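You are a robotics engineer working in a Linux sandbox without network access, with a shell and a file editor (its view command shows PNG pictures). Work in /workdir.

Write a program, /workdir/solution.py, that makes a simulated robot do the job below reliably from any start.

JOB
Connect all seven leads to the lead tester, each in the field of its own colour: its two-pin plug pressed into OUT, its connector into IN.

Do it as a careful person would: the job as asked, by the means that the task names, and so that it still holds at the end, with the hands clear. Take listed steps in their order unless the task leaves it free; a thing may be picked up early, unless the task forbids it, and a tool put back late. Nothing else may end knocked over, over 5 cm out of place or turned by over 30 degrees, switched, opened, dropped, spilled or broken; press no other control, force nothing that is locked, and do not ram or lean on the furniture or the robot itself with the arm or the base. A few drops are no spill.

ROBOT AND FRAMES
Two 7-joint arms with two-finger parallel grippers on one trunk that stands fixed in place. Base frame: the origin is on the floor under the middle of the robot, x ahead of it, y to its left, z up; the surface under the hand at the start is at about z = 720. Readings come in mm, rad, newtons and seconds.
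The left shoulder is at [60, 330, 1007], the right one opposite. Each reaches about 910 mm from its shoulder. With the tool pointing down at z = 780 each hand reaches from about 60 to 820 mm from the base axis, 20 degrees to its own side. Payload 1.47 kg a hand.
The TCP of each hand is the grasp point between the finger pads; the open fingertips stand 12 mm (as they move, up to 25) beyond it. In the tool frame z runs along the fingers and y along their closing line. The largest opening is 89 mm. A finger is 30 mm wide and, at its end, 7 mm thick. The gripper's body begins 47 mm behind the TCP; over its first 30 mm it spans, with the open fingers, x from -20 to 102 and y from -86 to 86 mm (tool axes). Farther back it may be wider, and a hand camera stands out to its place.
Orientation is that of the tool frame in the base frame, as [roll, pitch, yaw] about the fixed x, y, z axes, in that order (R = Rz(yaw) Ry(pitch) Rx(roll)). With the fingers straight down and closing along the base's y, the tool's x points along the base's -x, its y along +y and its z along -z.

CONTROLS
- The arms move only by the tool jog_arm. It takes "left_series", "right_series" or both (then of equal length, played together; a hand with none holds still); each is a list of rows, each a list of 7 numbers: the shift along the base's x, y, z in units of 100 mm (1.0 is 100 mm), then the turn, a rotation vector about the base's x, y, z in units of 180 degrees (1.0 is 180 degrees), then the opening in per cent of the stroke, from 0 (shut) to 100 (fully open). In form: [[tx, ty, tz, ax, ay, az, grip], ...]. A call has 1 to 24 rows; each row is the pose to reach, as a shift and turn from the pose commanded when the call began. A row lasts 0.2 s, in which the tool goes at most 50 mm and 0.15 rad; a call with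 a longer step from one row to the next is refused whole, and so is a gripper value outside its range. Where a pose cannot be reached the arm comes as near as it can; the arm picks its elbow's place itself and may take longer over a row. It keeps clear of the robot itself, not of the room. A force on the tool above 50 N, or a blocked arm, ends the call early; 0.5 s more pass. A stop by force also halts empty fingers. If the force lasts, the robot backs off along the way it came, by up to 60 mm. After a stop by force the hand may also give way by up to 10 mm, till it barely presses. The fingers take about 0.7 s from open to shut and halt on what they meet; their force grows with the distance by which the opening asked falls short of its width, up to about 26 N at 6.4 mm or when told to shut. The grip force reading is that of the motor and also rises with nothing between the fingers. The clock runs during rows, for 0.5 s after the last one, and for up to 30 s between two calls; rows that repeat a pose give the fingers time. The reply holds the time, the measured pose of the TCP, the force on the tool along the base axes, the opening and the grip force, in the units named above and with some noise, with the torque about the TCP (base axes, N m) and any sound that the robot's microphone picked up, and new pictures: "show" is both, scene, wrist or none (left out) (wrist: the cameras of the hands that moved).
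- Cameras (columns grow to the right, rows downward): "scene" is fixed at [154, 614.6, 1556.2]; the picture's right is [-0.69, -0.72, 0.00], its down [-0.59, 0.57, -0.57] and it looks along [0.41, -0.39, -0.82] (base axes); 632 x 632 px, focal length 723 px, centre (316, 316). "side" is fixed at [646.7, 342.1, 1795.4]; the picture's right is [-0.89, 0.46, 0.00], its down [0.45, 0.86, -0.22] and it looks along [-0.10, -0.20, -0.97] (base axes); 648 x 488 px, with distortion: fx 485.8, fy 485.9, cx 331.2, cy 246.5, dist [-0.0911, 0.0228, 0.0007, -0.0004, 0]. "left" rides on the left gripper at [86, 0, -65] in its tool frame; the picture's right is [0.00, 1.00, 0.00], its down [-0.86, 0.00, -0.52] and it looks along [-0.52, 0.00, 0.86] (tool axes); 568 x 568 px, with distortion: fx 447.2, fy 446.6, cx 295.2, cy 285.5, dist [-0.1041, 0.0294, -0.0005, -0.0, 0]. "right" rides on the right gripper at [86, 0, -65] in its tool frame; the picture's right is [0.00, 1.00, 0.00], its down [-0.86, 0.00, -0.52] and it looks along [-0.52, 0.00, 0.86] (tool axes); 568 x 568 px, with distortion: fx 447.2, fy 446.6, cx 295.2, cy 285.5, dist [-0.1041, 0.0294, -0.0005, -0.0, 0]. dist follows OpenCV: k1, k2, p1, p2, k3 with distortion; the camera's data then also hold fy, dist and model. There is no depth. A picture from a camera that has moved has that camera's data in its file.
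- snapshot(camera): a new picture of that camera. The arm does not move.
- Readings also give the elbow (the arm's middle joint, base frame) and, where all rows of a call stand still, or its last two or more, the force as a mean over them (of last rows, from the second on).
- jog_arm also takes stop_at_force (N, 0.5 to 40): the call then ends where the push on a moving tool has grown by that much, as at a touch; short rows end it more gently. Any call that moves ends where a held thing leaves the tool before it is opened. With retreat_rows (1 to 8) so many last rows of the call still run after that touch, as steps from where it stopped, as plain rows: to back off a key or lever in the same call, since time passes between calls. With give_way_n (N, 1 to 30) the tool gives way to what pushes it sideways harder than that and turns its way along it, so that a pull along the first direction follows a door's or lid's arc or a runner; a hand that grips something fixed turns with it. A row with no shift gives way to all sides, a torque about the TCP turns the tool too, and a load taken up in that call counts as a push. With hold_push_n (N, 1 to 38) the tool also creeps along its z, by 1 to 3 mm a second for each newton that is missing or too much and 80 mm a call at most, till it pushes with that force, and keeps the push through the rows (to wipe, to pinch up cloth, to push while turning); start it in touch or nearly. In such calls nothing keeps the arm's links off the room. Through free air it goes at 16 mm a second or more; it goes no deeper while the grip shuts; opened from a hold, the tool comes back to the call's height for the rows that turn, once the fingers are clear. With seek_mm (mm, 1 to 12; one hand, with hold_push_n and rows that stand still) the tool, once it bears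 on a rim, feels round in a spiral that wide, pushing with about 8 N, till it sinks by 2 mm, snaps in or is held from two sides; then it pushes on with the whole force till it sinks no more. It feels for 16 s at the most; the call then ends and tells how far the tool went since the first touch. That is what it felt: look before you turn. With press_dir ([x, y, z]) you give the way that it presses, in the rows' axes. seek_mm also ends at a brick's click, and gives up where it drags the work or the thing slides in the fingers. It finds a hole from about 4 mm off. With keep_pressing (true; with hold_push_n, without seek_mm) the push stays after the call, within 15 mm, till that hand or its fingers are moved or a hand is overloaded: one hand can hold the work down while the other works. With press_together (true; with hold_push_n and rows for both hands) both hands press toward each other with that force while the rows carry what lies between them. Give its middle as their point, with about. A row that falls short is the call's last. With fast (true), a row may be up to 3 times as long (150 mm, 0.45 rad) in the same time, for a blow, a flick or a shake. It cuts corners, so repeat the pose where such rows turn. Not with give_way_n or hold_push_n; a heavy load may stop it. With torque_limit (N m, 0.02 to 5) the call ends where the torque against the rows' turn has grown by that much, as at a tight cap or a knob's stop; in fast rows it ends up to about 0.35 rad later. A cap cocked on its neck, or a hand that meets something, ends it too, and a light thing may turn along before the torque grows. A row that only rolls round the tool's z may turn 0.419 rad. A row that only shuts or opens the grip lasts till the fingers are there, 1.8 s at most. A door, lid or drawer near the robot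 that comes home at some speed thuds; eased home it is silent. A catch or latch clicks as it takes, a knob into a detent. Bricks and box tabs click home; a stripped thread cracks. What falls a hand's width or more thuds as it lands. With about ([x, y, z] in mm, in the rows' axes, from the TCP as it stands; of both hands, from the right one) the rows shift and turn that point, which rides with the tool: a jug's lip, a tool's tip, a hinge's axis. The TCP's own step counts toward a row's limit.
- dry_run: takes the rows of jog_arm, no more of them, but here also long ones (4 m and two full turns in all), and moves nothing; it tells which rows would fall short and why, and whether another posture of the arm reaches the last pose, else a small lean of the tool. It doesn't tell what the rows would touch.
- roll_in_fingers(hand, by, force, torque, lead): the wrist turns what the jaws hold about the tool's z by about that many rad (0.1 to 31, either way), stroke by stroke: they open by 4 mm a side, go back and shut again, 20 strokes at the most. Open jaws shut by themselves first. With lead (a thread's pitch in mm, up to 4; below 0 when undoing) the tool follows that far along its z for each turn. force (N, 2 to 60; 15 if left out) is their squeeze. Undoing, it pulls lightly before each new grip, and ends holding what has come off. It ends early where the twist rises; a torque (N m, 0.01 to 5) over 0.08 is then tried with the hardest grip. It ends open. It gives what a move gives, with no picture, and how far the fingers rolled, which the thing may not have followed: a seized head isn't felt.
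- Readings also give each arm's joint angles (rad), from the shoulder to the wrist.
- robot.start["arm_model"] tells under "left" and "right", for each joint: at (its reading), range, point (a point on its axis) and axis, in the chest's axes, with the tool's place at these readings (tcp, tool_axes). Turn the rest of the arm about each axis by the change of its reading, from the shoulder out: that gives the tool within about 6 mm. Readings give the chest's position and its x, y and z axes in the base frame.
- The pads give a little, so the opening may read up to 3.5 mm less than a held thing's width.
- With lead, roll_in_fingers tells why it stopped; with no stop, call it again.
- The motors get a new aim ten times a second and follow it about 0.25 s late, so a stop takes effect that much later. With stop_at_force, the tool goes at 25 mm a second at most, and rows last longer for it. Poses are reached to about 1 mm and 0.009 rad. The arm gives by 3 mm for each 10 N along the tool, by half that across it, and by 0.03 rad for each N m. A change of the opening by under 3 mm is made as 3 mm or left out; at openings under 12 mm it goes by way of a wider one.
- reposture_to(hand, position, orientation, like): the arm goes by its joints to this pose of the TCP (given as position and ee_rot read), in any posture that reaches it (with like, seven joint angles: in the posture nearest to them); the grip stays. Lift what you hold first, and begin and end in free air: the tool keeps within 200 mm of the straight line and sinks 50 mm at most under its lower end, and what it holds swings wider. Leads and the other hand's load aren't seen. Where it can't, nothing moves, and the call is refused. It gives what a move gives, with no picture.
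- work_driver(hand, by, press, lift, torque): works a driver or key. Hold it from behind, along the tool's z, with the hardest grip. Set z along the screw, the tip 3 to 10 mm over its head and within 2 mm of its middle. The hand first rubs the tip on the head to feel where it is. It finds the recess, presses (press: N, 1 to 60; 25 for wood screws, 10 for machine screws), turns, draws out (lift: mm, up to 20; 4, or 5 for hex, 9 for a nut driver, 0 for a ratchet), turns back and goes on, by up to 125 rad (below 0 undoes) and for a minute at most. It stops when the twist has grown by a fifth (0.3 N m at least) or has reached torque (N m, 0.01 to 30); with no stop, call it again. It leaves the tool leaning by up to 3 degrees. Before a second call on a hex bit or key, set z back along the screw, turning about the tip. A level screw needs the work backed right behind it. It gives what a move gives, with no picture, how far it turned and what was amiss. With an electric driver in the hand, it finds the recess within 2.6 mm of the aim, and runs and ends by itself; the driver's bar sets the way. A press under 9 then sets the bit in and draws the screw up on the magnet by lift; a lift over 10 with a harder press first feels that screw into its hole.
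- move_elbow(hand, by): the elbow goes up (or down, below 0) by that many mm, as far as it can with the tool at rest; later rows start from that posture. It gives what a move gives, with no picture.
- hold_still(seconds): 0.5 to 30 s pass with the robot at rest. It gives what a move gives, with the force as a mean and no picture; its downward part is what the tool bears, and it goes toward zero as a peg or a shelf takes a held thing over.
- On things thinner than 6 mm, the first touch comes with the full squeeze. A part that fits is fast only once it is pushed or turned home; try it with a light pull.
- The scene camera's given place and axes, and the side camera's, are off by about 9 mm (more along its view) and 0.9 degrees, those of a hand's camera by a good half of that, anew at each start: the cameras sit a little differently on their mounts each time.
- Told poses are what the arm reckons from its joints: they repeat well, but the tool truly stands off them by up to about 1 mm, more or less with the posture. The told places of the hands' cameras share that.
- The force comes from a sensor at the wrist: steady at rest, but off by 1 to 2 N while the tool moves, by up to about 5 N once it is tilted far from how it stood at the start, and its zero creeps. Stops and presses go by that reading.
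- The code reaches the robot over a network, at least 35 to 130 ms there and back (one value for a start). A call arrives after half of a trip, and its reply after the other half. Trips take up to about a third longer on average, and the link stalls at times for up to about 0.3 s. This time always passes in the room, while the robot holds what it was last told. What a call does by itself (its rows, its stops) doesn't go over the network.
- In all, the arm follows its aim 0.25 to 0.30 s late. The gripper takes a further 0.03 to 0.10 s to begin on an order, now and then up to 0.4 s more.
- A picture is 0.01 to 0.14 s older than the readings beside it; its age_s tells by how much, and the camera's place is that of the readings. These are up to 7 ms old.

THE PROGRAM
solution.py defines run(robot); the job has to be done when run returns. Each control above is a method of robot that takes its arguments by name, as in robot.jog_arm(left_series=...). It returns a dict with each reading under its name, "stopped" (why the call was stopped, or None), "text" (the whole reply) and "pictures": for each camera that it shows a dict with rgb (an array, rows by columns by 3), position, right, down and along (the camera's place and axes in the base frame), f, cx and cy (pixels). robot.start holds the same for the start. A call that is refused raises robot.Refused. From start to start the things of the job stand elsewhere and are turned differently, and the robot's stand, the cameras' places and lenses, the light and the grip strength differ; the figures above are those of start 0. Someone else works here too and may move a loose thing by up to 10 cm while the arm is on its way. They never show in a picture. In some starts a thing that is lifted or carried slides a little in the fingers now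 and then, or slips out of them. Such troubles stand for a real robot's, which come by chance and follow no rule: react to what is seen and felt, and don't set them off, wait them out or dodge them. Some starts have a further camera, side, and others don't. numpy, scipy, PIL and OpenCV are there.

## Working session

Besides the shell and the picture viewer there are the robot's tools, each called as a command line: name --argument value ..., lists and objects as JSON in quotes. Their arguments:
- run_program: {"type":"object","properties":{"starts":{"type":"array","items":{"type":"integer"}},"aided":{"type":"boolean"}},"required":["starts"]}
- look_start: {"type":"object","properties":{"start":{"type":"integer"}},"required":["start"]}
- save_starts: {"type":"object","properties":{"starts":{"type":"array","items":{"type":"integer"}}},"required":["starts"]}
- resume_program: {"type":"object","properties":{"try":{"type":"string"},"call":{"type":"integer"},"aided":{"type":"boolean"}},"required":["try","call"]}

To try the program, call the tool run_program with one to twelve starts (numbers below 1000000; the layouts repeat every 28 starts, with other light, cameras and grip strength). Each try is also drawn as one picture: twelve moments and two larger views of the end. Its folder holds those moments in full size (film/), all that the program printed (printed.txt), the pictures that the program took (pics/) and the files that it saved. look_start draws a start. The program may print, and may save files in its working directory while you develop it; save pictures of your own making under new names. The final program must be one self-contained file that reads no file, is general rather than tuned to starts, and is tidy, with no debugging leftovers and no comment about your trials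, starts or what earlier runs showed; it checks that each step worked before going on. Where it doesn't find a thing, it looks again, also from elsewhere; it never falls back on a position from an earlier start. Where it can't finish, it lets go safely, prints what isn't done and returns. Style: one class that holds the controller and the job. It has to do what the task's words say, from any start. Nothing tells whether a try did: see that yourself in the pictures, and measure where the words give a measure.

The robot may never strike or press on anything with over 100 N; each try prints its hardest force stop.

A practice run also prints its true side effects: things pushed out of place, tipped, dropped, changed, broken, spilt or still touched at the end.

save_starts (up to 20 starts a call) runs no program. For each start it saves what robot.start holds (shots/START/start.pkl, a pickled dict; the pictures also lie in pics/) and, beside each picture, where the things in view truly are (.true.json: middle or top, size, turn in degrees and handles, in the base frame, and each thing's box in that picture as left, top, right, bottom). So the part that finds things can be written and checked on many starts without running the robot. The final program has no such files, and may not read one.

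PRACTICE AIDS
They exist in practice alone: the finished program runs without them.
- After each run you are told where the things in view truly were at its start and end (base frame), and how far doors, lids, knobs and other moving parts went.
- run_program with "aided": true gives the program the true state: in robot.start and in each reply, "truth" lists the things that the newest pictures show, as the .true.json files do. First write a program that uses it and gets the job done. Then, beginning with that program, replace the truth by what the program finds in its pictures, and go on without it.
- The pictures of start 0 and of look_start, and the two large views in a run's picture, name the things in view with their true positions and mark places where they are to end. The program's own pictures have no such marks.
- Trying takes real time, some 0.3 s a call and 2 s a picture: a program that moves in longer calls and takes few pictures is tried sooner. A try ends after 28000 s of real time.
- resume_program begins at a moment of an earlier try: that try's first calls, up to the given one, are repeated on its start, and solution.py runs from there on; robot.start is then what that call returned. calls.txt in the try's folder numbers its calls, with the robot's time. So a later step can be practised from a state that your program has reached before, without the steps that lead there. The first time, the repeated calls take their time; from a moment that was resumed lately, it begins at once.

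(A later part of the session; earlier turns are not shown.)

```bash
cd /workdir && sed -n 381,740p src/h_job.py
```

```text
                return dict(plan, route=route, legs=legs)
        return None

    def plan_lifting(self, colour):
        """A plan that offers a lead to the other hand, or else lays it out where that can be done; or None."""
        ends = [end for end in self.free_ends(colour) if end in self.loose]
        plans = [(plan['cost'] + self.role_cost(plan['hand'], end), plan) for end in ends for plan in self.picks(end, True)]
        plans += [(plan['cost'] + self.role_cost(self.best_hand(end), end), plan)
                  for end in ends for plan in self.picks(end, False)[:40]]
        for cost, plan in sorted(plans, key=lambda pair: pair[0]):
            if not plan['seating']:
                plan = self.completed(plan, itertools.islice(self.laying_routes(plan, plan['pick']), 12))
            else:
                plan = cost < 40 and self.completed(plan, self.offering_routes(plan['hand'], plan['pick']))
            if plan:
                return plan
        return None

    def plan_seating(self, end):
        """A plan that takes a loose connector straight to its socket, or None."""
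        for plan in self.picks(end, True) if end in self.loose and end[1] == 'connector' else ():
            pick, over = plan['pick'], upright(self.tester, *end, TIP[end[1]] + 55) @ plan['grip']
            whole = plan['cost'] < 12 and self.completed(plan, [[shifted(pick, Z * max(TABLE + 150 - pick[2, 3], 40)), over]])
            if whole:
                return whole
        return None

    def plan(self, colour):
        ends = self.free_ends(colour)
        return self.plan_lifting(colour) if len(ends) == 2 else self.plan_seating(ends[0])

    # ------------------------------------------------------------ taking up and putting down

    def aim(self, plan):
        """Looks at an end once more from over it; returns the pose for gripping it."""
        hand, end = plan['hand'], plan['end']
        self.visit(hand, way_in(plan['pick'], 70), plan['legs'])
        before = self.loose.pop(end)
        self.guesses[end[0]] = before[:3, 3]
        earlier, view = self.recent.pop(end, []), self.look(hand)
        sights = [sight(one, end[0], self.known_ends(end[0])) for one in [view] + earlier]
        fit = fit_anyhow(sights, end[1], before[:3, 3]) if earlier else fit_part(sights, end[1], before[:3, 3], 'lying')
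        part = min(fit['pose'], rolled(fit['pose'], 180), key=lambda part: distance(part, before)[1])
        least = 0.1 if is_near(part, before, 4, 0.12) else 0.35
        if min(fit['likeness'], likeness(sights_of(sights[:1], part[:3, 3]), end[1], part) + 0.15) < least:
            self.loose.pop(mate_of(end), None)
            raise Setback('it is not where it was')
        pick = part @ inverse(before) @ plan['pick']
        pick = shifted(pick, Z * max(TABLE + 1 - lowest(hand_at(pick, plan['width'])), 0))
        if not is_near(part, before, 8, 0.35) or room_for_fingers(pick, plan['width'], packed(self.solids(None))) < -0.5:
            self.loose.pop(mate_of(end), None)
            self.look_closely(end[0], part[:3, 3])
            raise Setback('it does not lie as it seemed to')
        return pick

    def grip(self, hold):
        """Shuts the fingers round an end."""
        self.go(hold['hand'], opening=0)
        error = self.gap(hold['hand']) - hold['width']
        if not -2 < error < 8:
            raise Setback('the fingers have not got it')
        self.held[hold['hand']] = dict(hold, seating=hold['seating'] and error < 1.5)

    def take(self, plan):
        """Takes a loose end and carries it along the plan's route."""
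        hand, pick = plan['hand'], self.aim(plan)
        self.loose.pop(mate_of(plan['end']), None)
        self.failed_picks.append(pick)
        self.go(hand, way_in(pick, 25), opening=plan['width'] + 14, step=15)
        self.go(hand, pick, stop_at_force=8)
        self.grip(plan)
        self.go(hand, *plan['route'], step=30)
        if not plan['seating']:
            self.set_down(hand)

    def pull_out(self, end):
        """Takes a seated end out again, to start its lead afresh."""
        for hand in sorted(HANDS, key=lambda hand: self.role_cost(hand, end)):
            hold = self.air_holds(hand, end)[0]
            home, solids = upright(self.tester, *end, SEATED[end[1]]) @ hold['grip'], packed(self.room)
            for route in self.offering_routes(hand, home):
                if self.visit(hand, home @ pose(-110 * Z), [([home] + route, hold['width'] + 14, solids)]):
                    self.loose.pop(mate_of(end), None)
                    self.go(hand, home @ pose(-70 * Z), opening=hold['width'] + 12, step=15)
                    self.go(hand, home, stop_at_force=12)
                    self.grip(hold)
                    self.seated.discard(end)
                    self.go(hand, route[0], step=5)
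                    return self.go(hand, *route[1:], step=30)
        raise Setback('the hands cannot get at it')

    def withdraw(self, hand):
        """Opens the fingers a little, draws them off what they held, and lifts the hand clear."""
        self.held.pop(hand, None)
        self.move(hand, opening=min(self.gap(hand) + 9, OPEN))
        self.move(hand, self.tool(hand) @ pose(-55 * Z), step=20)
        tool = self.tool(hand)
        aside = (-40, SIDE[hand] * 70 * (other(hand) in self.held), max(TABLE + 260 - tool[2, 3], 0))
        self.run_any(hand, [[pose(tool[:3, 3] + aside, facing(heading))] for heading in (yaw_of(tool), INWARD[hand])])
        self.move(hand, opening=OPEN)

    def set_down(self, hand):
        """Lowers a held end till it touches, lets go of it and looks how it lies."""
        self.move(hand, shifted(self.tool(hand), -30 * Z), step=10, stop_at_force=3)
        colour = self.held[hand]['end'][0]
        self.guesses[colour] = (self.tool(hand) @ inverse(self.held[hand]['grip']))[:3, 3]
        self.withdraw(hand)
        if not self.held:
            self.look_closely(colour, self.guesses[colour])

    def put_down(self, hand):
        """Lays a held end on the table in front of the tester."""
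        if len(self.held) == 2:
            self.come_abreast()
        self.park(other(hand))
        self.run_any(hand, self.laying_routes(self.held[hand], self.tool(hand)), step=30, stop_at_force=15)
        self.set_down(hand)

    # ------------------------------------------------------------ taking an end that hangs

    def wait_till_still(self, hand):
        """Waits until nothing swings in the picture of a hand's camera."""
        for _ in range(12):
            pictures = [self.picture(hand)['rgb']]
            for seconds in (0.5, 0.7):
                self.now = self.robot.hold_still(seconds=seconds)
                pictures.append(self.picture(hand)['rgb'])
                if differ(pictures[0], pictures[-1]):
                    break
            else:
                return
            self.now = self.robot.hold_still(seconds=6)

    def see_hanging(self, hand, end):
        """The pose of the end that hangs from the other hand."""
        holder, place = other(hand), self.hanging_place(other(hand))
        for shift in (0 * X, (-30, -SIDE[holder] * 50, -10), (0, SIDE[holder] * 100, 0)):
            self.run_any(holder, [[shifted(self.tool(holder), shift)]] if any(shift) else [], step=12)
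            if any(self.visit(hand, looking_at(place, unit(np.array([slope, 0, -1])), reach, np.pi + SIDE[hand] * 0.4))
                   for slope, reach in ((0.9, 300), (1.2, 320), (1.7, 320), (2.4, 300))):
                self.wait_till_still(holder)
                views, room = [self.look(holder), self.look(hand)], box_points(110, 130, -70, 90, 5) + place
                for fit in best_fits(views, end, room, 2, self.known_ends(end[0]), 'hanging')[:1]:
                    if fit['likeness'] > 0.3:
                        return fit['pose']
        raise Setback('its hanging end is not in sight')

    def present(self, holder, part):
        """Moves the holding hand so that the hanging end comes to its place and a broad face of it toward the robot."""
        way, routes = self.hanging_place(holder) - part[:3, 3], []
        for face in sorted((part[:3, 2], -part[:3, 2]), key=lambda face: face[0] + 4 * max(face[2] - 0.15, 0)):
            change = (SIDE[holder] * 0.2 - np.arctan2(-face[1], -face[0]) + np.pi) % (2 * np.pi) - np.pi
            routes += [orbit(self.tool(holder), part[:3, 3], angle, way)
                       for angle in (change, change - np.sign(change) * 2 * np.pi) if abs(angle) < 4]
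        if not self.run_any(holder, routes, step=12, swing=0.1):
            self.park(other(holder))
            self.run_any(holder, routes, step=12, swing=0.1)

    def catch(self, hand):
        """Takes the end that hangs from the other hand."""
        holder = other(hand)
        end = mate_of(self.held[holder]['end'])
        if self.tool(holder)[2, 3] < HANGING - 120:
            self.park(hand)
            if not self.run_any(holder, self.offering_routes(holder, self.tool(holder)), step=30):
                raise Setback('the hand cannot lift it')
        self.straighten(holder)
        for _ in range(3):
            part = self.see_hanging(hand, end)
            wide, near = (packed(self.solids(hand) + [block(pose(apply(part, -45 * X)), -x, x, -y, y, 0, 260)])
                          for x, y in ((30, 50), (5, 5)))
            for skew, hold, face in itertools.product((0, 12, -12), self.air_holds(hand, end), (0, 180)):
                pick = rolled(part, face + skew) @ hold['grip']
                way = [pick @ pose(-back * Z) for back in (130, 60, 0)]
                legs = [(way[:1], OPEN, wide), (way[1:], hold['width'] + 30, near),
                        ([self.beside(hand, 130)], hold['width'], packed(self.solids(hand)))]
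                if -0.22 < SIDE[holder] * np.arctan2(pick[1, 2], pick[0, 2]) < 0.5 and rehearse(self.chains[hand], self.joints(hand), legs) is not None:
                    self.go(hand, *way[:2], opening=hold['width'] + 30)
                    self.go(hand, pick, step=20)
                    return self.grip(hold)
            self.present(holder, part)
        raise Setback('its hanging end cannot be got at')

    # ------------------------------------------------------------ seating the ends

    def holder(self, kind):
        return next(hand for hand, hold in self.held.items() if hold['end'][1] == kind)

    def over_socket(self, hand, x, y, z):
        """The tool pose that holds an end upright, its tip at a place (tester's axes) from its socket."""
        hold = self.held[hand]
        return shifted(upright(self.tester, *hold['end'], TIP[hold['end'][1]]) @ hold['grip'], self.tester[:3, :3] @ (x, y, z))

    def come_abreast(self):
        """Brings both hands side by side in front of the tester, their cameras toward the robot.

        The upper hand turns first, while the cord hangs straight and cannot wind round its fingers."""
        lower, upper = sorted(HANDS, key=lambda hand: self.tool(hand)[2, 3])
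        top, bottom = self.tool(upper), self.tool(lower)
        for lift, x, y in ((0, 45, 35), (50, 45, 35), (0, 80, 50), (50, 80, 50)):
            above = shifted(top, np.append((bottom - top)[:2, 3] + (x, SIDE[upper] * y), lift - x / 3))
            turning = orbit(above, above[:3, 3], INWARD[upper] - unwound(upper, yaw_of(top)), -15 * Z)
            stages = [{lower: shifted(bottom, lift * Z), upper: tool} for tool in [above] + turning]
            stages.append({lower: self.beside(lower, 130), upper: self.beside(upper, 330)})
            if self.run_together(stages * bool((top - bottom)[2, 3] > 200) + [{hand: self.beside(hand, 210) for hand in HANDS}]):
                return
        raise Setback('the hands are in each other\'s way')

    def gather(self):
        """Brings the plug before its field, and the connector to where it waits."""
        hand, waiting = self.holder('plug'), self.holder('connector')
        end = self.held[hand]['end']
        self.come_abreast()
        for one in HANDS:
            self.straighten(one)
        for (x, y), (change, lean), z in itertools.product(WAITING_PLACES[end[0] != FIELDS[0]:], ((0, 0), (0.6, 0), (0, -0.35)), (70, 25)):
            wait = pose(apply(self.tester, socket_place(*end) + (x, SIDE[waiting] * y, 160)),
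                        facing(INWARD[waiting] + SIDE[waiting] * change, lean))
            way = [self.over_socket(hand, *place) for place in ((-80, 0, z), (-80, 0, 7), (0, 0, 7), (0, 0, -15))]
            if self.run_together([{hand: plug, waiting: wait} for plug in way], unplayed=3):
                self.check_tester(hand)
                return self.go(hand, *way[1:3], step=GENTLE[0])
        raise Setback('the hands cannot bring it to its field')

    def check_tester(self, hand):
        view = self.look(hand)
        if not len(see_openings(view, self.tester, 4)[0]) and not panel_shows(view, self.tester):
            self.tester_known = False
            raise Setback('the tester is not where it was')

    def sweep(self, hand):
        """Pushes any cord off the socket with the tip of the held end, just over the panel."""
        start, stop = (-28, 42) if self.held[hand]['end'][1] == 'plug' else (-20, 22)
        self.go(hand, self.over_socket(hand, start, 0, 20), self.over_socket(hand, start, 0, 9), step=15)
        self.move(hand, self.over_socket(hand, start, 0, -8), step=2, stop_at_force=2)
        height = min((self.tool(hand) - self.over_socket(hand, 0, 0, 0))[2, 3] + 2.5, 10)
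        self.go(hand, self.over_socket(hand, start, 0, height))
        self.move(hand, self.over_socket(hand, stop, 0, height), stop_at_force=5)

    def press_in(self, hand):
        """Feels for the socket, presses the held end home and lets go of it."""
        self.look(hand)
        for attempt, reach in enumerate((4, 5, 11)):
            if attempt == 1:
                self.sweep(hand)
            self.go(hand, self.over_socket(hand, 0, 0, reach + 1), step=20)
            self.move(hand, rest=1, hold_push_n=28, press_dir=[0, 0, -1], seek_mm=reach)
            if 'heard: snap' not in self.now['text'] and (self.tool(hand) - self.over_socket(hand, 0, 0, 0))[2, 3] < -8:
                self.move(hand, rest=1, hold_push_n=38, press_dir=[0, 0, -1], seek_mm=1)
            if 'heard: snap' in self.now['text']:
                self.seated.add(self.held[hand]['end'])
                return self.withdraw(hand)
            self.go(hand, shifted(self.tool(hand), 22 * Z), step=8)
        self.go(hand, self.over_socket(hand, -40, 0, 70))
        self.held[hand]['seating'] = False

    def seat_plug(self):
        hand = self.holder('plug')
        self.gather()
        self.press_in(hand)
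        self.park(hand)

    def seat_connector(self):
        hand = self.holder('connector')
        side = 50 * np.clip(apply(inverse(self.over_socket(hand, 0, 0, 0)), self.tool(hand)[:3, 3])[1] / 50, -1, 1)
        ways = [((-20, side, 65), (-30, 0, 7), (0, 0, 7)), ((0, side / 2, 65), (0, 0, 7)), ((0, 0, 65), (0, 0, 7))]
        if self.run_any(hand, [[self.over_socket(hand, *place) for place in way] for way in ways], *GENTLE):
            self.press_in(hand)
        else:
            self.held[hand]['seating'] = False

    # ------------------------------------------------------------ the whole job

    def advance(self, colour):
        """Does the next step for a lead."""
        ends = self.free_ends(colour)
        unfit = [hand for hand, hold in self.held.items() if not hold['seating']]
        if not self.held:
            plan = self.plan(colour)
            if not (plan and plan['seating']) and not all(end in self.loose for end in ends):
                self.locate(colour)
                plan = self.plan(colour)
            if plan:
                self.take(plan)
            elif len(ends) == 1:
                self.pull_out(mate_of(ends[0]))
            else:
                raise Setback('the hands cannot get at it' if any(end in self.loose for end in ends) else 'it is not in sight')
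        elif len(ends) == 1:
            self.put_down(*unfit) if unfit else self.seat_connector()
        elif len(self.held) == 1:
            self.put_down(*unfit) if unfit else self.catch(other(*self.held))
        else:
            unfit = [hand for hand in unfit if self.air_holds(hand, self.held[hand]['end'])[0]['seating']]
            self.put_down(unfit[0]) if unfit else self.seat_plug()

    def recover(self):
        """After a setback: draws the empty hands back; what is still held is put down, unless the other end slipped."""
        slipped = [hand for hand, hold in self.held.items() if self.gap(hand) < hold['width'] - 5]
        for hand in slipped:
            self.guesses[self.held.pop(hand)['end'][0]] = self.tool(hand)[:3, 3]
        for hand in HANDS:
            if hand not in self.held and self.openings[hand] < OPEN:
                self.withdraw(hand)
        for hand in [] if slipped else list(self.held):
            if not self.attempt(self.put_down, hand) and hand in self.held:
                self.set_down(hand)

    def attempt(self, step, *arguments):
        """Runs a step; False, with the reason printed, where it meets a setback."""
        try:
            step(*arguments)
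        except (Setback, self.robot.Refused) as setback:
            print(*arguments, 'setback:', setback)
            return False
        return True

    def connect(self, colour):
        setbacks = 0
        for _ in range(30):
            if not self.free_ends(colour) or setbacks == 4:
                break
            if not (self.attempt(self.advance, colour) if self.tester_known else self.attempt(self.take_stock)):
                setbacks += 1
                any(self.attempt(self.recover) for _ in range(3))
        if self.held:
            self.attempt(self.recover)

    def inspect(self):
        """Looks over the tester; ends whose socket shows empty no longer count as seated."""
        for hand in HANDS:
            for x in (0.35, 0.0):
                view = self.view_of(hand, apply(self.tester, (-28, SIDE[hand] * 70, 0)), self.tester[:3, :3] @ (x, 0, -1), 340)
                for index in see_openings(view, self.tester, 2.5)[0] if view else ():
                    self.seated.discard((FIELDS[index // 3], 'connector' if index % 3 == 2 else 'plug'))

    def undone(self):
        return [end for colour in FIELDS for end in self.free_ends(colour)]

    def run(self):
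        for _ in range(3):
            for colour in FIELDS:
                self.connect(colour)
            if self.tester_known and self.attempt(self.inspect) and not self.undone():
                break
        for hand in HANDS:
            self.attempt(self.park, hand)
        print('Not done: ' + ', '.join(map(' '.join, self.undone())) if self.undone() else 'All seven leads are connected.')


def run(robot):
    LeadJob(robot).run()
```

```bash
cd /workdir && cat src/d_parts.py src/e_see.py src/f_room.py src/g_grips.py
```

```text
# ---------------------------------------------------------------- the ends of a lead
# A part's frame: x toward its tip, y along its width. Each piece of it is a tube of sections
# (x, half width, half thickness) with a squareness, a sideways offset and a material.

PIN = [(9.5, 2, 2), (25.5, 2, 2), (27, 1, 1)]
BARREL = [(11.5, 4, 4), (26, 4, 4)]
CORD = ([(-42, 2.2, 2.2), (-27, 2.2, 2.2)], 2, 0, 'plastic')
PIECES = {
    'plug': [([(-27, 9.6, 7.5), (-23, 8.8, 7.5), (-18.5, 8.9, 7.5), (-11.5, 13.4, 7.5), (9.5, 14, 7.5)], 12, 0, 'plastic'),
             (PIN, 2, -PIN_OFFSET, 'brass'), (PIN, 2, PIN_OFFSET, 'brass'), CORD],
    'connector': [([(-26, 3.3, 3.3), (-15, 4.6, 4.6), (-15, 9, 5.5), (-13, 10.5, 7), (10, 10.5, 7), (11.5, 9, 5.5)],
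                   5, 0, 'plastic'), (BARREL, 2, -4, 'plastic'), (BARREL, 2, 4, 'plastic'), CORD]}
TIP = {'plug': 27.0, 'connector': 26.0}
WIDTH = {'plug': 28.0, 'connector': 21.0}
LYING = {'plug': 7.5, 'connector': 7.0}


def even_points(line, step):
    """A polyline resampled in even steps of at most step."""
    along = np.append(0, np.cumsum(np.linalg.norm(np.diff(line, axis=0), axis=1)))
    at = np.linspace(0, along[-1], max(int(np.ceil(along[-1] / step)), 4) + 1)
    return np.stack([np.interp(at, along, column) for column in np.transpose(line)], 1)


def tube(sections, squareness, offset, step):
    """Middles and outward area vectors of the facets of a closed tube."""
    sections = np.array([(sections[0][0], 0, 0), *sections, (sections[-1][0], 0, 0)], float)
    angle = np.linspace(0, 2 * np.pi, 97)
    ring = np.stack([np.cos(angle), np.sin(angle)], 1)
    size = sections[:, 1:].max(0)
    ring = even_points(size * ring / np.linalg.norm(ring, squareness, axis=1, keepdims=True), step) / size
    profile = np.vstack([even_points(part, step)[k:] for k, part in ((0, sections[:2]), (1, sections[1:-1]),
                                                                     (1, sections[-2:]))])
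    mesh = np.concatenate([np.repeat(profile[:, None, :1], len(ring), 1), profile[:, None, 1:] * ring], -1)
    a, b, c, d = mesh[:-1, :-1], mesh[:-1, 1:], mesh[1:, 1:], mesh[1:, :-1]
    return ((a + b + c + d) / 4 + Y * offset).reshape(-1, 3), np.cross(c - a, d - b).reshape(-1, 3) / 2


def part_skin(kind, step):
    """Facets of a part: middles, area vectors, and whether each is of brass."""
    tubes = [tube(sections, squareness, offset, step) for sections, squareness, offset, _ in PIECES[kind]]
    brass = [np.full(len(points), piece[3] == 'brass') for (points, _), piece in zip(tubes, PIECES[kind])]
    return np.vstack([t[0] for t in tubes]), np.vstack([t[1] for t in tubes]), np.concatenate(brass)


SKINS = {kind: (part_skin(kind, 4.5), part_skin(kind, 2.0)) for kind in PIECES}
BLOCKS = {kind: [tube(*piece[:3], 3.0)[0] for piece in pieces] for kind, pieces in PIECES.items()}


def part_blocks(kind, part):
    """The pieces of a part at a pose, each as a set of points in the base frame."""
    return [apply(part, points) for points in BLOCKS[kind]]


# ---------------------------------------------------------------- seeing the leads
# Colours are taken relative to the bare table beside them: mean contrast() and the spread of its brightness.

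TABLE_TINT = np.array([-0.45, -0.10, -0.01])
TINTS = {'grey': (-0.05, 0.10, 0.08, 0.20), 'green': (-0.45, -0.42, -0.08, 0.22), 'brown': (-0.55, 0.36, -0.22, 0.22),
         'blue': (-0.21, -0.25, 0.70, 0.22), 'white': (0.52, 0.08, 0.05, 0.16), 'red': (-0.37, 1.00, -0.46, 0.22),
         'black': (-0.85, 0.09, 0.08, 0.20), 'brass': (0.0, 0.24, -0.48, 0.35),
         'table': (0.0, 0.0, 0.0, 0.14), 'shadow': (-0.38, 0.0, 0.0, 0.22), 'sunlit': (0.35, 0.03, -0.07, 0.22),
         'casing': (-0.35, -0.16, 0.30, 0.30)}
DAYLIGHT = np.array([0.0, -0.022, 0.06])
# What a lead's plastic may pass for in a sheen or in shade, and how much that counts for it.
KIN = {'black': {'grey': 0.4}, 'grey': {'white': 0.1, 'black': -0.2}, 'white': {'grey': 0.2}, 'green': {},
       'brown': {'red': 0.1, 'black': -0.2}, 'red': {'brown': 0.2}, 'blue': {}}


def panel_white(view, tester):
    """Samples of contrast() on the plain rim of the tester's top."""
    pixels = project(view['pose'], apply(tester, grid(-79, 28, -120, 120, 1)[::107, ::48]))
    return list(sample(contrast(view['rgb']), pixels)[open_sight(view, pixels)])


def cast_on_tester(view, tester):
    """For each pixel the depth at which it meets the tester (huge if it misses), and that point in its frame."""
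    camera = (inverse(tester) @ view['pose']).astype(np.float32)
    rays = cv2.transform(RAYS, camera[:3, :3])
    rays[rays == 0] = 1e-9
    low, high = ((np.float32(corner) - camera[:3, 3]) / rays for corner in
                 ((TESTER_NEAR - 1, -TESTER_END - 1, -TESTER_HEIGHT), (TESTER_FAR + 1, TESTER_END + 1, 0)))
    enter, leave = np.minimum(low, high).max(-1), np.maximum(low, high).min(-1)
    depth = np.where((enter < leave) & (enter > 0), enter, np.float32(9999))
    return depth, camera[:3, 3] + rays * depth[..., None]


def table_shade(colours, bare, white):
    """The colour that the table has, or would have, at each pixel."""
    small, bare = (cv2.resize(a, None, fx=0.125, fy=0.125, interpolation=cv2.INTER_AREA)
                   for a in (colours, bare.astype(np.float32)))
    shade = np.zeros_like(small) + (white + TABLE_TINT).astype(np.float32)
    for blur, spread in ((14, (0.5, 0.06, 0.1)), (7, (0.3, 0.04, 0.07)), (4, (0.18, 0.03, 0.05))):
        weight = (bare * np.exp(-0.5 * (((small - shade) / spread) ** 2).sum(-1))).astype(np.float32)[..., None]
        shade = ((cv2.GaussianBlur(small * weight, (0, 0), blur) + 0.01 * shade)
                 / (cv2.GaussianBlur(weight, (0, 0), blur)[..., None] + 0.01))
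    return cv2.resize(shade, (SIZE, SIZE))


def unlikeness(tint, name):
    """Squared distance of each pixel's tint from a material's, in units of its spread."""
    *mean, spread = TINTS[name]
    hue = np.array([0, mean[1], mean[2]])
    cover = (np.diag([spread, 0.025, 0.03]) ** 2 + np.diag([0, 1, 1]) * (0.08 ** 2 * hue @ hue)
             + 0.05 * np.outer(hue, hue) + np.outer(DAYLIGHT, DAYLIGHT))
    whiten = np.linalg.cholesky(np.linalg.inv(cover)).T
    return cv2.transform(cv2.transform(tint, np.c_[whiten, -whiten @ mean]) ** 2, np.ones((1, 3)))


def classify(view, tester, white):
    """Adds to a view each pixel's material, how sure that is, and where the tester shows."""
    smooth = cv2.GaussianBlur(view['rgb'].astype(np.float32), (0, 0), 0.9)
    colours = contrast(smooth)
    view['depth'], view['hit'] = cast_on_tester(view, tester)
    tint = colours - table_shade(colours, (view['blind'] == 0) & (view['depth'] > 9000), white)
    apart = {name: unlikeness(tint, name) for name in TINTS}
    apart['white'] -= np.clip((smooth[..., 1] - 205) / 3, 0, 8) * (tint[..., 0] > 0.15)
    table = np.stack([*apart.values(), np.full((SIZE, SIZE), 14, np.float32)])
    best, second = np.partition(table, 1, axis=0)[:2]
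    view['evidence'] = {name: np.clip((np.where(apart[name] == best, second, best) - apart[name]) * 20, -100, 100)
                        .astype(np.int8) for name in (*FIELDS, 'brass')}
    view['bare'] = ((np.minimum(np.minimum(apart['table'], apart['shadow']), apart['sunlit']) == best)
                    & (colours[..., 1] < white[1]))
    return view


def sight(view, colour, known=()):
    """Two maps from -1 to 1 (0: can't tell): does a pixel show this lead's plastic, and does it show brass?

    Known parts, given as (kind, pose), are blanked out."""
    plastic, brass = (view['evidence'][name].astype(np.float32) / 100 for name in (colour, 'brass'))
    brass = np.maximum(brass, np.minimum(plastic, -0.01))
    for name, worth in KIN[colour].items():
        plastic = np.where(view['evidence'][name] > -20, np.maximum(plastic, worth), plastic)
    alike = np.abs(view['hit'][..., 1] - socket_place(colour, 'plug')[1]) < 24
    if colour in ('white', 'grey'):
        alike = cv2.dilate((panel_picture(view['hit']).min(-1) > 140).astype(np.uint8), np.ones((5, 5), np.uint8)) > 0
    alike &= (view['depth'] < 9000) & (view['hit'][..., 2] > -4)
    maps = np.stack([np.where(alike, np.minimum(plastic, 0.1), plastic), brass], -1)
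    for kind, part in known:
        maps[cv2.dilate(covered(view, *part_blocks(kind, part)), np.ones((5, 5), np.uint8)) > 0] = -0.3
    maps[view['blind'] > 0] = 0
    return {'view': view, 'maps': maps, 'matrix': LENS @ inverse(view['pose'])[:3], 'eye': view['pose'][:3, 3]}


def sights_of(sights, place):
    """The sights that show a place, less the pixels in which the tester stands before it."""
    out = []
    for s in sights:
        u, v, depth = s['matrix'] @ np.append(place, 1)
        if depth > 40 and -15 < min(u, v) / depth and max(u, v) / depth < SIZE + 15:
            out.append(dict(s, maps=s['maps'] * (s['view']['depth'] > depth - 25)[..., None], scale=FOCUS / depth))
    return out


def softened(sights, blur):
    return [dict(s, maps=cv2.GaussianBlur(s['maps'], (0, 0), blur * s['scale'])) for s in sights]


def look_up(maps, homogeneous):
    depth = np.maximum(homogeneous[..., 2, :], 1.0)
    return cv2.remap(maps, homogeneous[..., 0, :] / depth, homogeneous[..., 1, :] / depth, cv2.INTER_LINEAR)


def pose_scores(sights, skin, poses):
    """The evidence (mm2) within the part's outline, summed over the sights, for each of many poses."""
    points, areas, brass = skin
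    corners = np.vstack([points.T, np.ones(len(points))]).astype(np.float32)
    facets = np.vstack([areas.T, -(points * areas).sum(1)]).astype(np.float32)
    total = np.zeros(len(poses))
    for s in sights:
        eye = np.einsum('nji,nj->ni', poses[:, :3, :3], s['eye'] - poses[:, :3, 3])
        shown = np.maximum(np.c_[eye, np.ones(len(eye))].astype(np.float32) @ facets, 0)
        values = look_up(s['maps'], ((s['matrix'] @ poses).astype(np.float32).reshape(-1, 4) @ corners)
                         .reshape(len(poses), 3, -1))
        total += (shown * np.where(brass, 1.5 * values[..., 1], values[..., 0])).sum(1) / np.linalg.norm(eye, axis=1)
    bottom = (poses[:, 2].astype(np.float32) @ corners).min(1)
    return total - 8.0 * len(sights) * np.maximum(TABLE - 1 - bottom, 0) ** 2


def many_moves(sixes):
    out = np.tile(np.eye(4), (len(sixes), 1, 1))
    out[:, :3, :3], out[:, :3, 3] = Rotation.from_rotvec(sixes[:, 3:]).as_matrix(), sixes[:, :3]
    return out


def climb(sights, skin, part, spread, rounds, count, stiffness=0.0):
    """Score and pose of the best fit near a pose, by a random search that narrows; spread is in the part's frame."""
    random = np.random.default_rng(0)
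    mean, shape = np.zeros(6), np.eye(6)
    for _ in range(rounds):
        half = random.standard_normal((count // 2, 6)) @ np.linalg.cholesky(shape).T
        tries = mean + np.vstack([half, -half])
        scores = pose_scores(sights, skin, part @ many_moves(tries * spread)) - stiffness * (tries ** 2).sum(1)
        best = tries[np.argsort(-scores)[:count // 6]]
        shape = 0.3 * shape + 0.7 * (best - mean).T @ (best - mean) / len(best) + 1e-6 * np.eye(6)
        mean = best.mean(0)
    part = part @ small_move(mean * spread)
    return pose_scores(sights, skin, part[None])[0], part


def likeness(sights, kind, part):
    """How well a pose explains the pictures: up to 1, high where the outline is filled and stands free."""
    sums, counts = np.zeros(3), np.zeros(3)
    blocks = list(zip(part_blocks(kind, part), PIECES[kind]))
    for s in sights:
        body, pins = (covered(s['view'], *(block for block, piece in blocks if piece[3] == made_of)) > 0
                      for made_of in ('plastic', 'brass'))
        away = cv2.distanceTransform((~(body | pins)).astype(np.uint8), cv2.DIST_L2, 3)
        ring = (away > 1.5 * s['scale']) & (away < 5 * s['scale'])
        for k, values in enumerate((s['maps'][body, 0], -s['maps'][ring, 0], s['maps'][pins & ~body, 1])):
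            sums[k] += values.sum()
            counts[k] += np.count_nonzero(values)
    fill, free, pins = sums / (counts + 30)
    return min(fill, fill / 2 + free - 0.5) + (0.4 * min(pins - 0.3, 0) if kind == 'plug' else 0)


def lumps(sights, places, count):
    """Those of the places at which the sights show a lump of the lead's colour."""
    votes, seen = np.zeros(len(places)), np.zeros(len(places))
    corners = np.pad(np.vstack([places.T, np.ones(len(places))]), ((0, 0), (0, -len(places) % 1000)), mode='edge')
    for s in sights:
        known = (s['maps'][..., 0] != 0).astype(np.float32)
        scale = FOCUS / max(1.2 * (s['eye'][2] - TABLE), 180)
        inner, outer = (cv2.GaussianBlur(s['maps'][..., 0] + known, (0, 0), 5.5 * scale),
                        cv2.blur(s['maps'][..., 0] + known, (int(90 * scale),) * 2))
        at = (s['matrix'] @ corners).astype(np.float32)
        lump, known, depth = look_up(np.stack([inner - outer, known, s['view']['depth']], -1),
                                     at.reshape(3, -1, 1000).swapaxes(0, 1)).reshape(-1, 3)[:len(places)].T
        known = known * (depth > at[2, :len(places)] - 5)
        votes += lump * known
        seen += known
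    votes, found = votes / (seen + 0.7), []
    while len(found) < count and votes.max() > 0.15:
        found.append(places[np.argmax(votes)])
        votes[np.linalg.norm(places - found[-1], axis=1) < 24] = 0
    return found


def fit_part(sights, kind, place, stance):
    """The best pose of a part near a place: 'lying' flat on the table, 'hanging' by its cord, or turned in 'any' way."""
    sights, lying = sights_of(sights, place), stance == 'lying'
    freedom = np.array([1, 1, 0, 0, 0, 1]) if lying else np.ones(6)
    sixes = np.c_[np.random.default_rng(0).normal(0, 3, (1200, 3)), Rotation.random(1200, random_state=0).as_rotvec()]
    if lying:
        place, sixes[:, 5] = np.append(place[:2], TABLE + LYING[kind]), np.linspace(0, 2 * np.pi, len(sixes))
    seeds = pose(place) @ many_moves(sixes[::4 if lying else 1] * freedom) @ pose(X * 4)
    if stance == 'hanging':
        seeds = pose(place, turn(Y * np.pi / 2)) @ many_moves(sixes * (2.5, 1.5, 1.5, 1, 0.3, 0.3))
    soft = softened(sights, 2.0)
    seeds = list(seeds[np.argsort(-pose_scores(soft, SKINS[kind][0], seeds))[:3 if lying else 9]])
    seeds += [] if stance == 'hanging' else [part @ pose(-8 * X, turn(Z * np.pi)) for part in seeds[:2]]
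    fits = [climb(soft, SKINS[kind][0], part, freedom * (3, 3, 3, 0.4, 0.2, 0.2), 5, 60) for part in seeds]
    seeds = [part for _, part in sorted(fits, key=lambda fit: -fit[0])[:2 if lying else 3]]
    seeds += [] if lying else [rolled(seeds[0], degrees) for degrees in (45, 90, 135)]
    sharp = softened(sights, 0.8)
    score, part = max((climb(sharp, SKINS[kind][1], part, freedom * (1, 1, 1, 0.15, 0.06, 0.06), 5 if lying else 9, 72)
                       for part in seeds), key=lambda fit: fit[0])
    return {'pose': part, 'score': score, 'likeness': likeness(sights, kind, part)}


def fit_anyhow(sights, kind, place):
    """The best pose of a part near a place; it is taken to lie flat unless another pose fits clearly better."""
    flat, free = (fit_part(sights, kind, place, stance) for stance in ('lying', 'any'))
    return flat if flat['score'] > 0.95 * free['score'] else free


def best_fits(views, end, room, count, known, stance=None):
    """Fits of an end to the lumps of its colour among some places, the likeliest first."""
    sights = [sight(view, end[0], known) for view in views]
    fits = [fit_part(sights, end[1], lump, stance) if stance else fit_anyhow(sights, end[1], lump)
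            for lump in lumps(sights, room[room[:, 2] > TABLE + 4], count)]
    return sorted((fit for fit in fits if fit['likeness'] > 0.15), key=lambda fit: -fit['likeness'])


def differ(first, second):
    """Has anything moved between two pictures of a camera at rest?"""
    change = cv2.GaussianBlur(np.log((first + 20.0) / (second + 20.0)), (0, 0), 2)
    return (np.abs(change - change.mean((0, 1))).max(-1) > 0.2).sum() > 25


# ---------------------------------------------------------------- the room
# An obstacle is a block: (pose of its middle, half sizes).

def block(frame, x0, x1, y0, y1, z0, z1):
    low, high = np.array([(x0, y0, z0), (x1, y1, z1)], float)
    return frame @ pose((low + high) / 2), (high - low) / 2


def packed(blocks):
    return np.array([inverse(frame)[:3] for frame, _ in blocks]), np.array([half for _, half in blocks])


def clearance(balls, obstacles):
    """The least distance between balls and packed blocks; below 0 where they cut."""
    frames, halves = obstacles
    beyond = np.abs(frames[:, :, :3] @ balls[:, :3].T + frames[:, :, 3:]) - halves[..., None]
    return (np.sqrt((np.maximum(beyond, 0) ** 2).sum(1)) + np.minimum(beyond.max(1), 0) - balls[:, 3]).min()


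def walls(left):
    """The table, the wall on its left, the shelf over its far side and the robot's mast."""
    return [block(np.eye(4), *sides) for sides in (
        (-200, 1500, -1500, 1500, 0, TABLE), (-500, 1500, left, 1500, 0, 2500),
        (700, 1500, -1500, 1500, 1340, 2500), (-200, -20, -70, 70, 0, 1800))]


def map_table(views, tester, parts, step=5.0):
    """The table's near edge, its left edge, and blocks round the other things that stand on it."""
    plane = grid(100, 1150, -800, 900, step) + Z * TABLE
    bare, seen = np.zeros((2,) + plane.shape[:2], bool)
    for view in views:
        pixels = project(view['pose'], plane)
        shown = open_sight(view, pixels) & (sample(view['depth'], pixels) > 9000)
        bare |= shown & (sample(view['bare'].astype(np.uint8), pixels) > 0)
        seen |= shown
    _, pieces, stats, _ = cv2.connectedComponentsWithStats(cv2.erode(bare.astype(np.uint8), np.ones((3, 3))), connectivity=4)
    x, y = plane[pieces == 1 + np.argmax(stats[1:, 4])][:, :2].T
    near, far, left = np.percentile(x, 0.2), np.percentile(x, 99.8), np.percentile(y[x > 350], 99.7)
    rest = seen & ~bare & (plane[..., 0] > near + 20) & (plane[..., 0] < far - 20) & (plane[..., 1] < left - 20)
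    local = apply(inverse(tester), plane)
    rest &= (np.abs(local[..., 0] + 24) > 90) | (np.abs(local[..., 1]) > TESTER_END + 30)
    for part in parts:
        rest &= np.linalg.norm(plane - part[:3, 3], axis=-1) > 45
    rest = cv2.morphologyEx(rest.astype(np.uint8), cv2.MORPH_OPEN, np.ones((4, 4)))
    things = []
    for outline in cv2.findContours(rest, cv2.RETR_EXTERNAL, cv2.CHAIN_APPROX_SIMPLE)[0]:
        points = plane[outline[:, 0, 1], outline[:, 0, 0], :2].astype(np.float32)
        middle, sides, degrees = cv2.minAreaRect(points)
        a, b = np.array(sides) / 2 + 8
        things.append(block(flat_pose(*middle, TABLE, np.radians(degrees)), -a, a, -b, b, 0, min(20 + 1.4 * min(a, b), 220)))
    return near, left, things


# ---------------------------------------------------------------- grips and routes
# A grip is the tool's pose in the part's frame. The fingers slant in from the cord's end of a part, so that the hand
# clears the table where the part lies and the tester where it stands upright.

FINGER_FRONT = {'plug': 7.0, 'connector': 8.5}
SEATED = {'plug': 10.0, 'connector': 12.0}
HANGING = TABLE + 440
# Where the connector may wait while the plug goes in: beyond and beside OUT (mm). The first place is for the field at
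# the right end alone, whose slack would otherwise fall on the leads that lie there.
WAITING_PLACES = ((90, 230), (-30, 230), (-90, 230), (-140, 200), (-190, 160), (-220, 100))
AIR_SLANTS = {'plug': (48, 55, 62), 'connector': (45, 36, 55, 30, 24, 65)}
# The heading at which a hand has its camera toward the robot and a little toward the other hand.
INWARD = {'left': -2.85, 'right': 2.85}
# Kinds of grip, the best first. In degrees: the slant, the hand's place round the part (0: over its broad face),
# and the hand's turn about its own axis (0: the camera is on the tip's side).
SEATING_GRIPS = {'plug': [(60, 0, 0), (52, 0, 0), (47, 0, 0)],
                 'connector': [(45, 0, 0), (55, 0, 0), (36, 0, 0), (65, 0, 0), (28, 0, 0)]}
LIFTING_GRIPS = [(slant, round_part, spin) for round_part in (0, 90) for slant, spin in
                ((0, 0), (0, 180), (20, 0), (-20, 180), (40, 0), (20, 180), (-20, 0), (58, 0), (40, 180))]


def mate_of(end):
    return end[0], 'connector' if end[1] == 'plug' else 'plug'


def slanted_grip(slant, front, depth, gap):
    """Fingers at a slant to the part; they end at x = front, and their lowest corners lie at z = depth."""
    x, z = X * np.cos(slant) + Z * np.sin(slant), X * np.sin(slant) - Z * np.cos(slant)
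    end = X * (front - 15 * x[0]) + Z * (depth + 15 * abs(x[2]))
    return pose(end - tip_length(gap) * z, np.c_[x, np.cross(z, x), z])


def rolled(part, degrees):
    return part @ pose(axes=turn(X * np.radians(degrees)))


def spun(frame, degrees):
    return frame @ pose(axes=turn(Z * np.radians(degrees)))


def upright(tester, colour, kind, height):
    """The pose of a part that stands over its socket at a height, its upper face toward the robot."""
    return tester @ pose(socket_place(colour, kind) + Z * height, np.c_[-Z, -Y, -X])


def part_block(kind, part):
    return block(part, -30, TIP[kind], -WIDTH[kind] / 2, WIDTH[kind] / 2, -LYING[kind], LYING[kind])


def room_for_fingers(pick, width, obstacles):
    return min(clearance(hand_at(pick, gap), obstacles) for gap in (width, width + 14))


def way_in(pick, reach):
    """The pose from which the open fingers come down round a part."""
    return shifted(pick, unit(Z - pick[:3, 1] * pick[2, 1]) * reach)


def turning_route(places, first, last, long_way):
    """Poses through places, with the fingers down and the camera's heading going evenly from first to last."""
    change = (last - first + np.pi) % (2 * np.pi) - np.pi
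    change -= long_way * np.sign(change) * 2 * np.pi
    places = even_points(np.array(places), 80)
    return [pose(place, facing(first + change * share)) for place, share in zip(places, np.linspace(0, 1, len(places)))]


def orbit(tool, pivot, angle, way):
    """Poses of a tool that swings round the upright line through a pivot, while this shifts along a way."""
    return [pose(pivot + way * share, turn(Z * angle * share)) @ pose(-pivot) @ tool
            for share in np.linspace(0, 1, int(abs(angle) / 0.5) + 2)[1:]]


def unwound(hand, heading):
    """A heading as an angle within the stretch that the wrist can turn through in front of the robot."""
    return SIDE[hand] * ((SIDE[hand] * heading - 2.2) % (2 * np.pi) - 2 * np.pi + 2.2)
```

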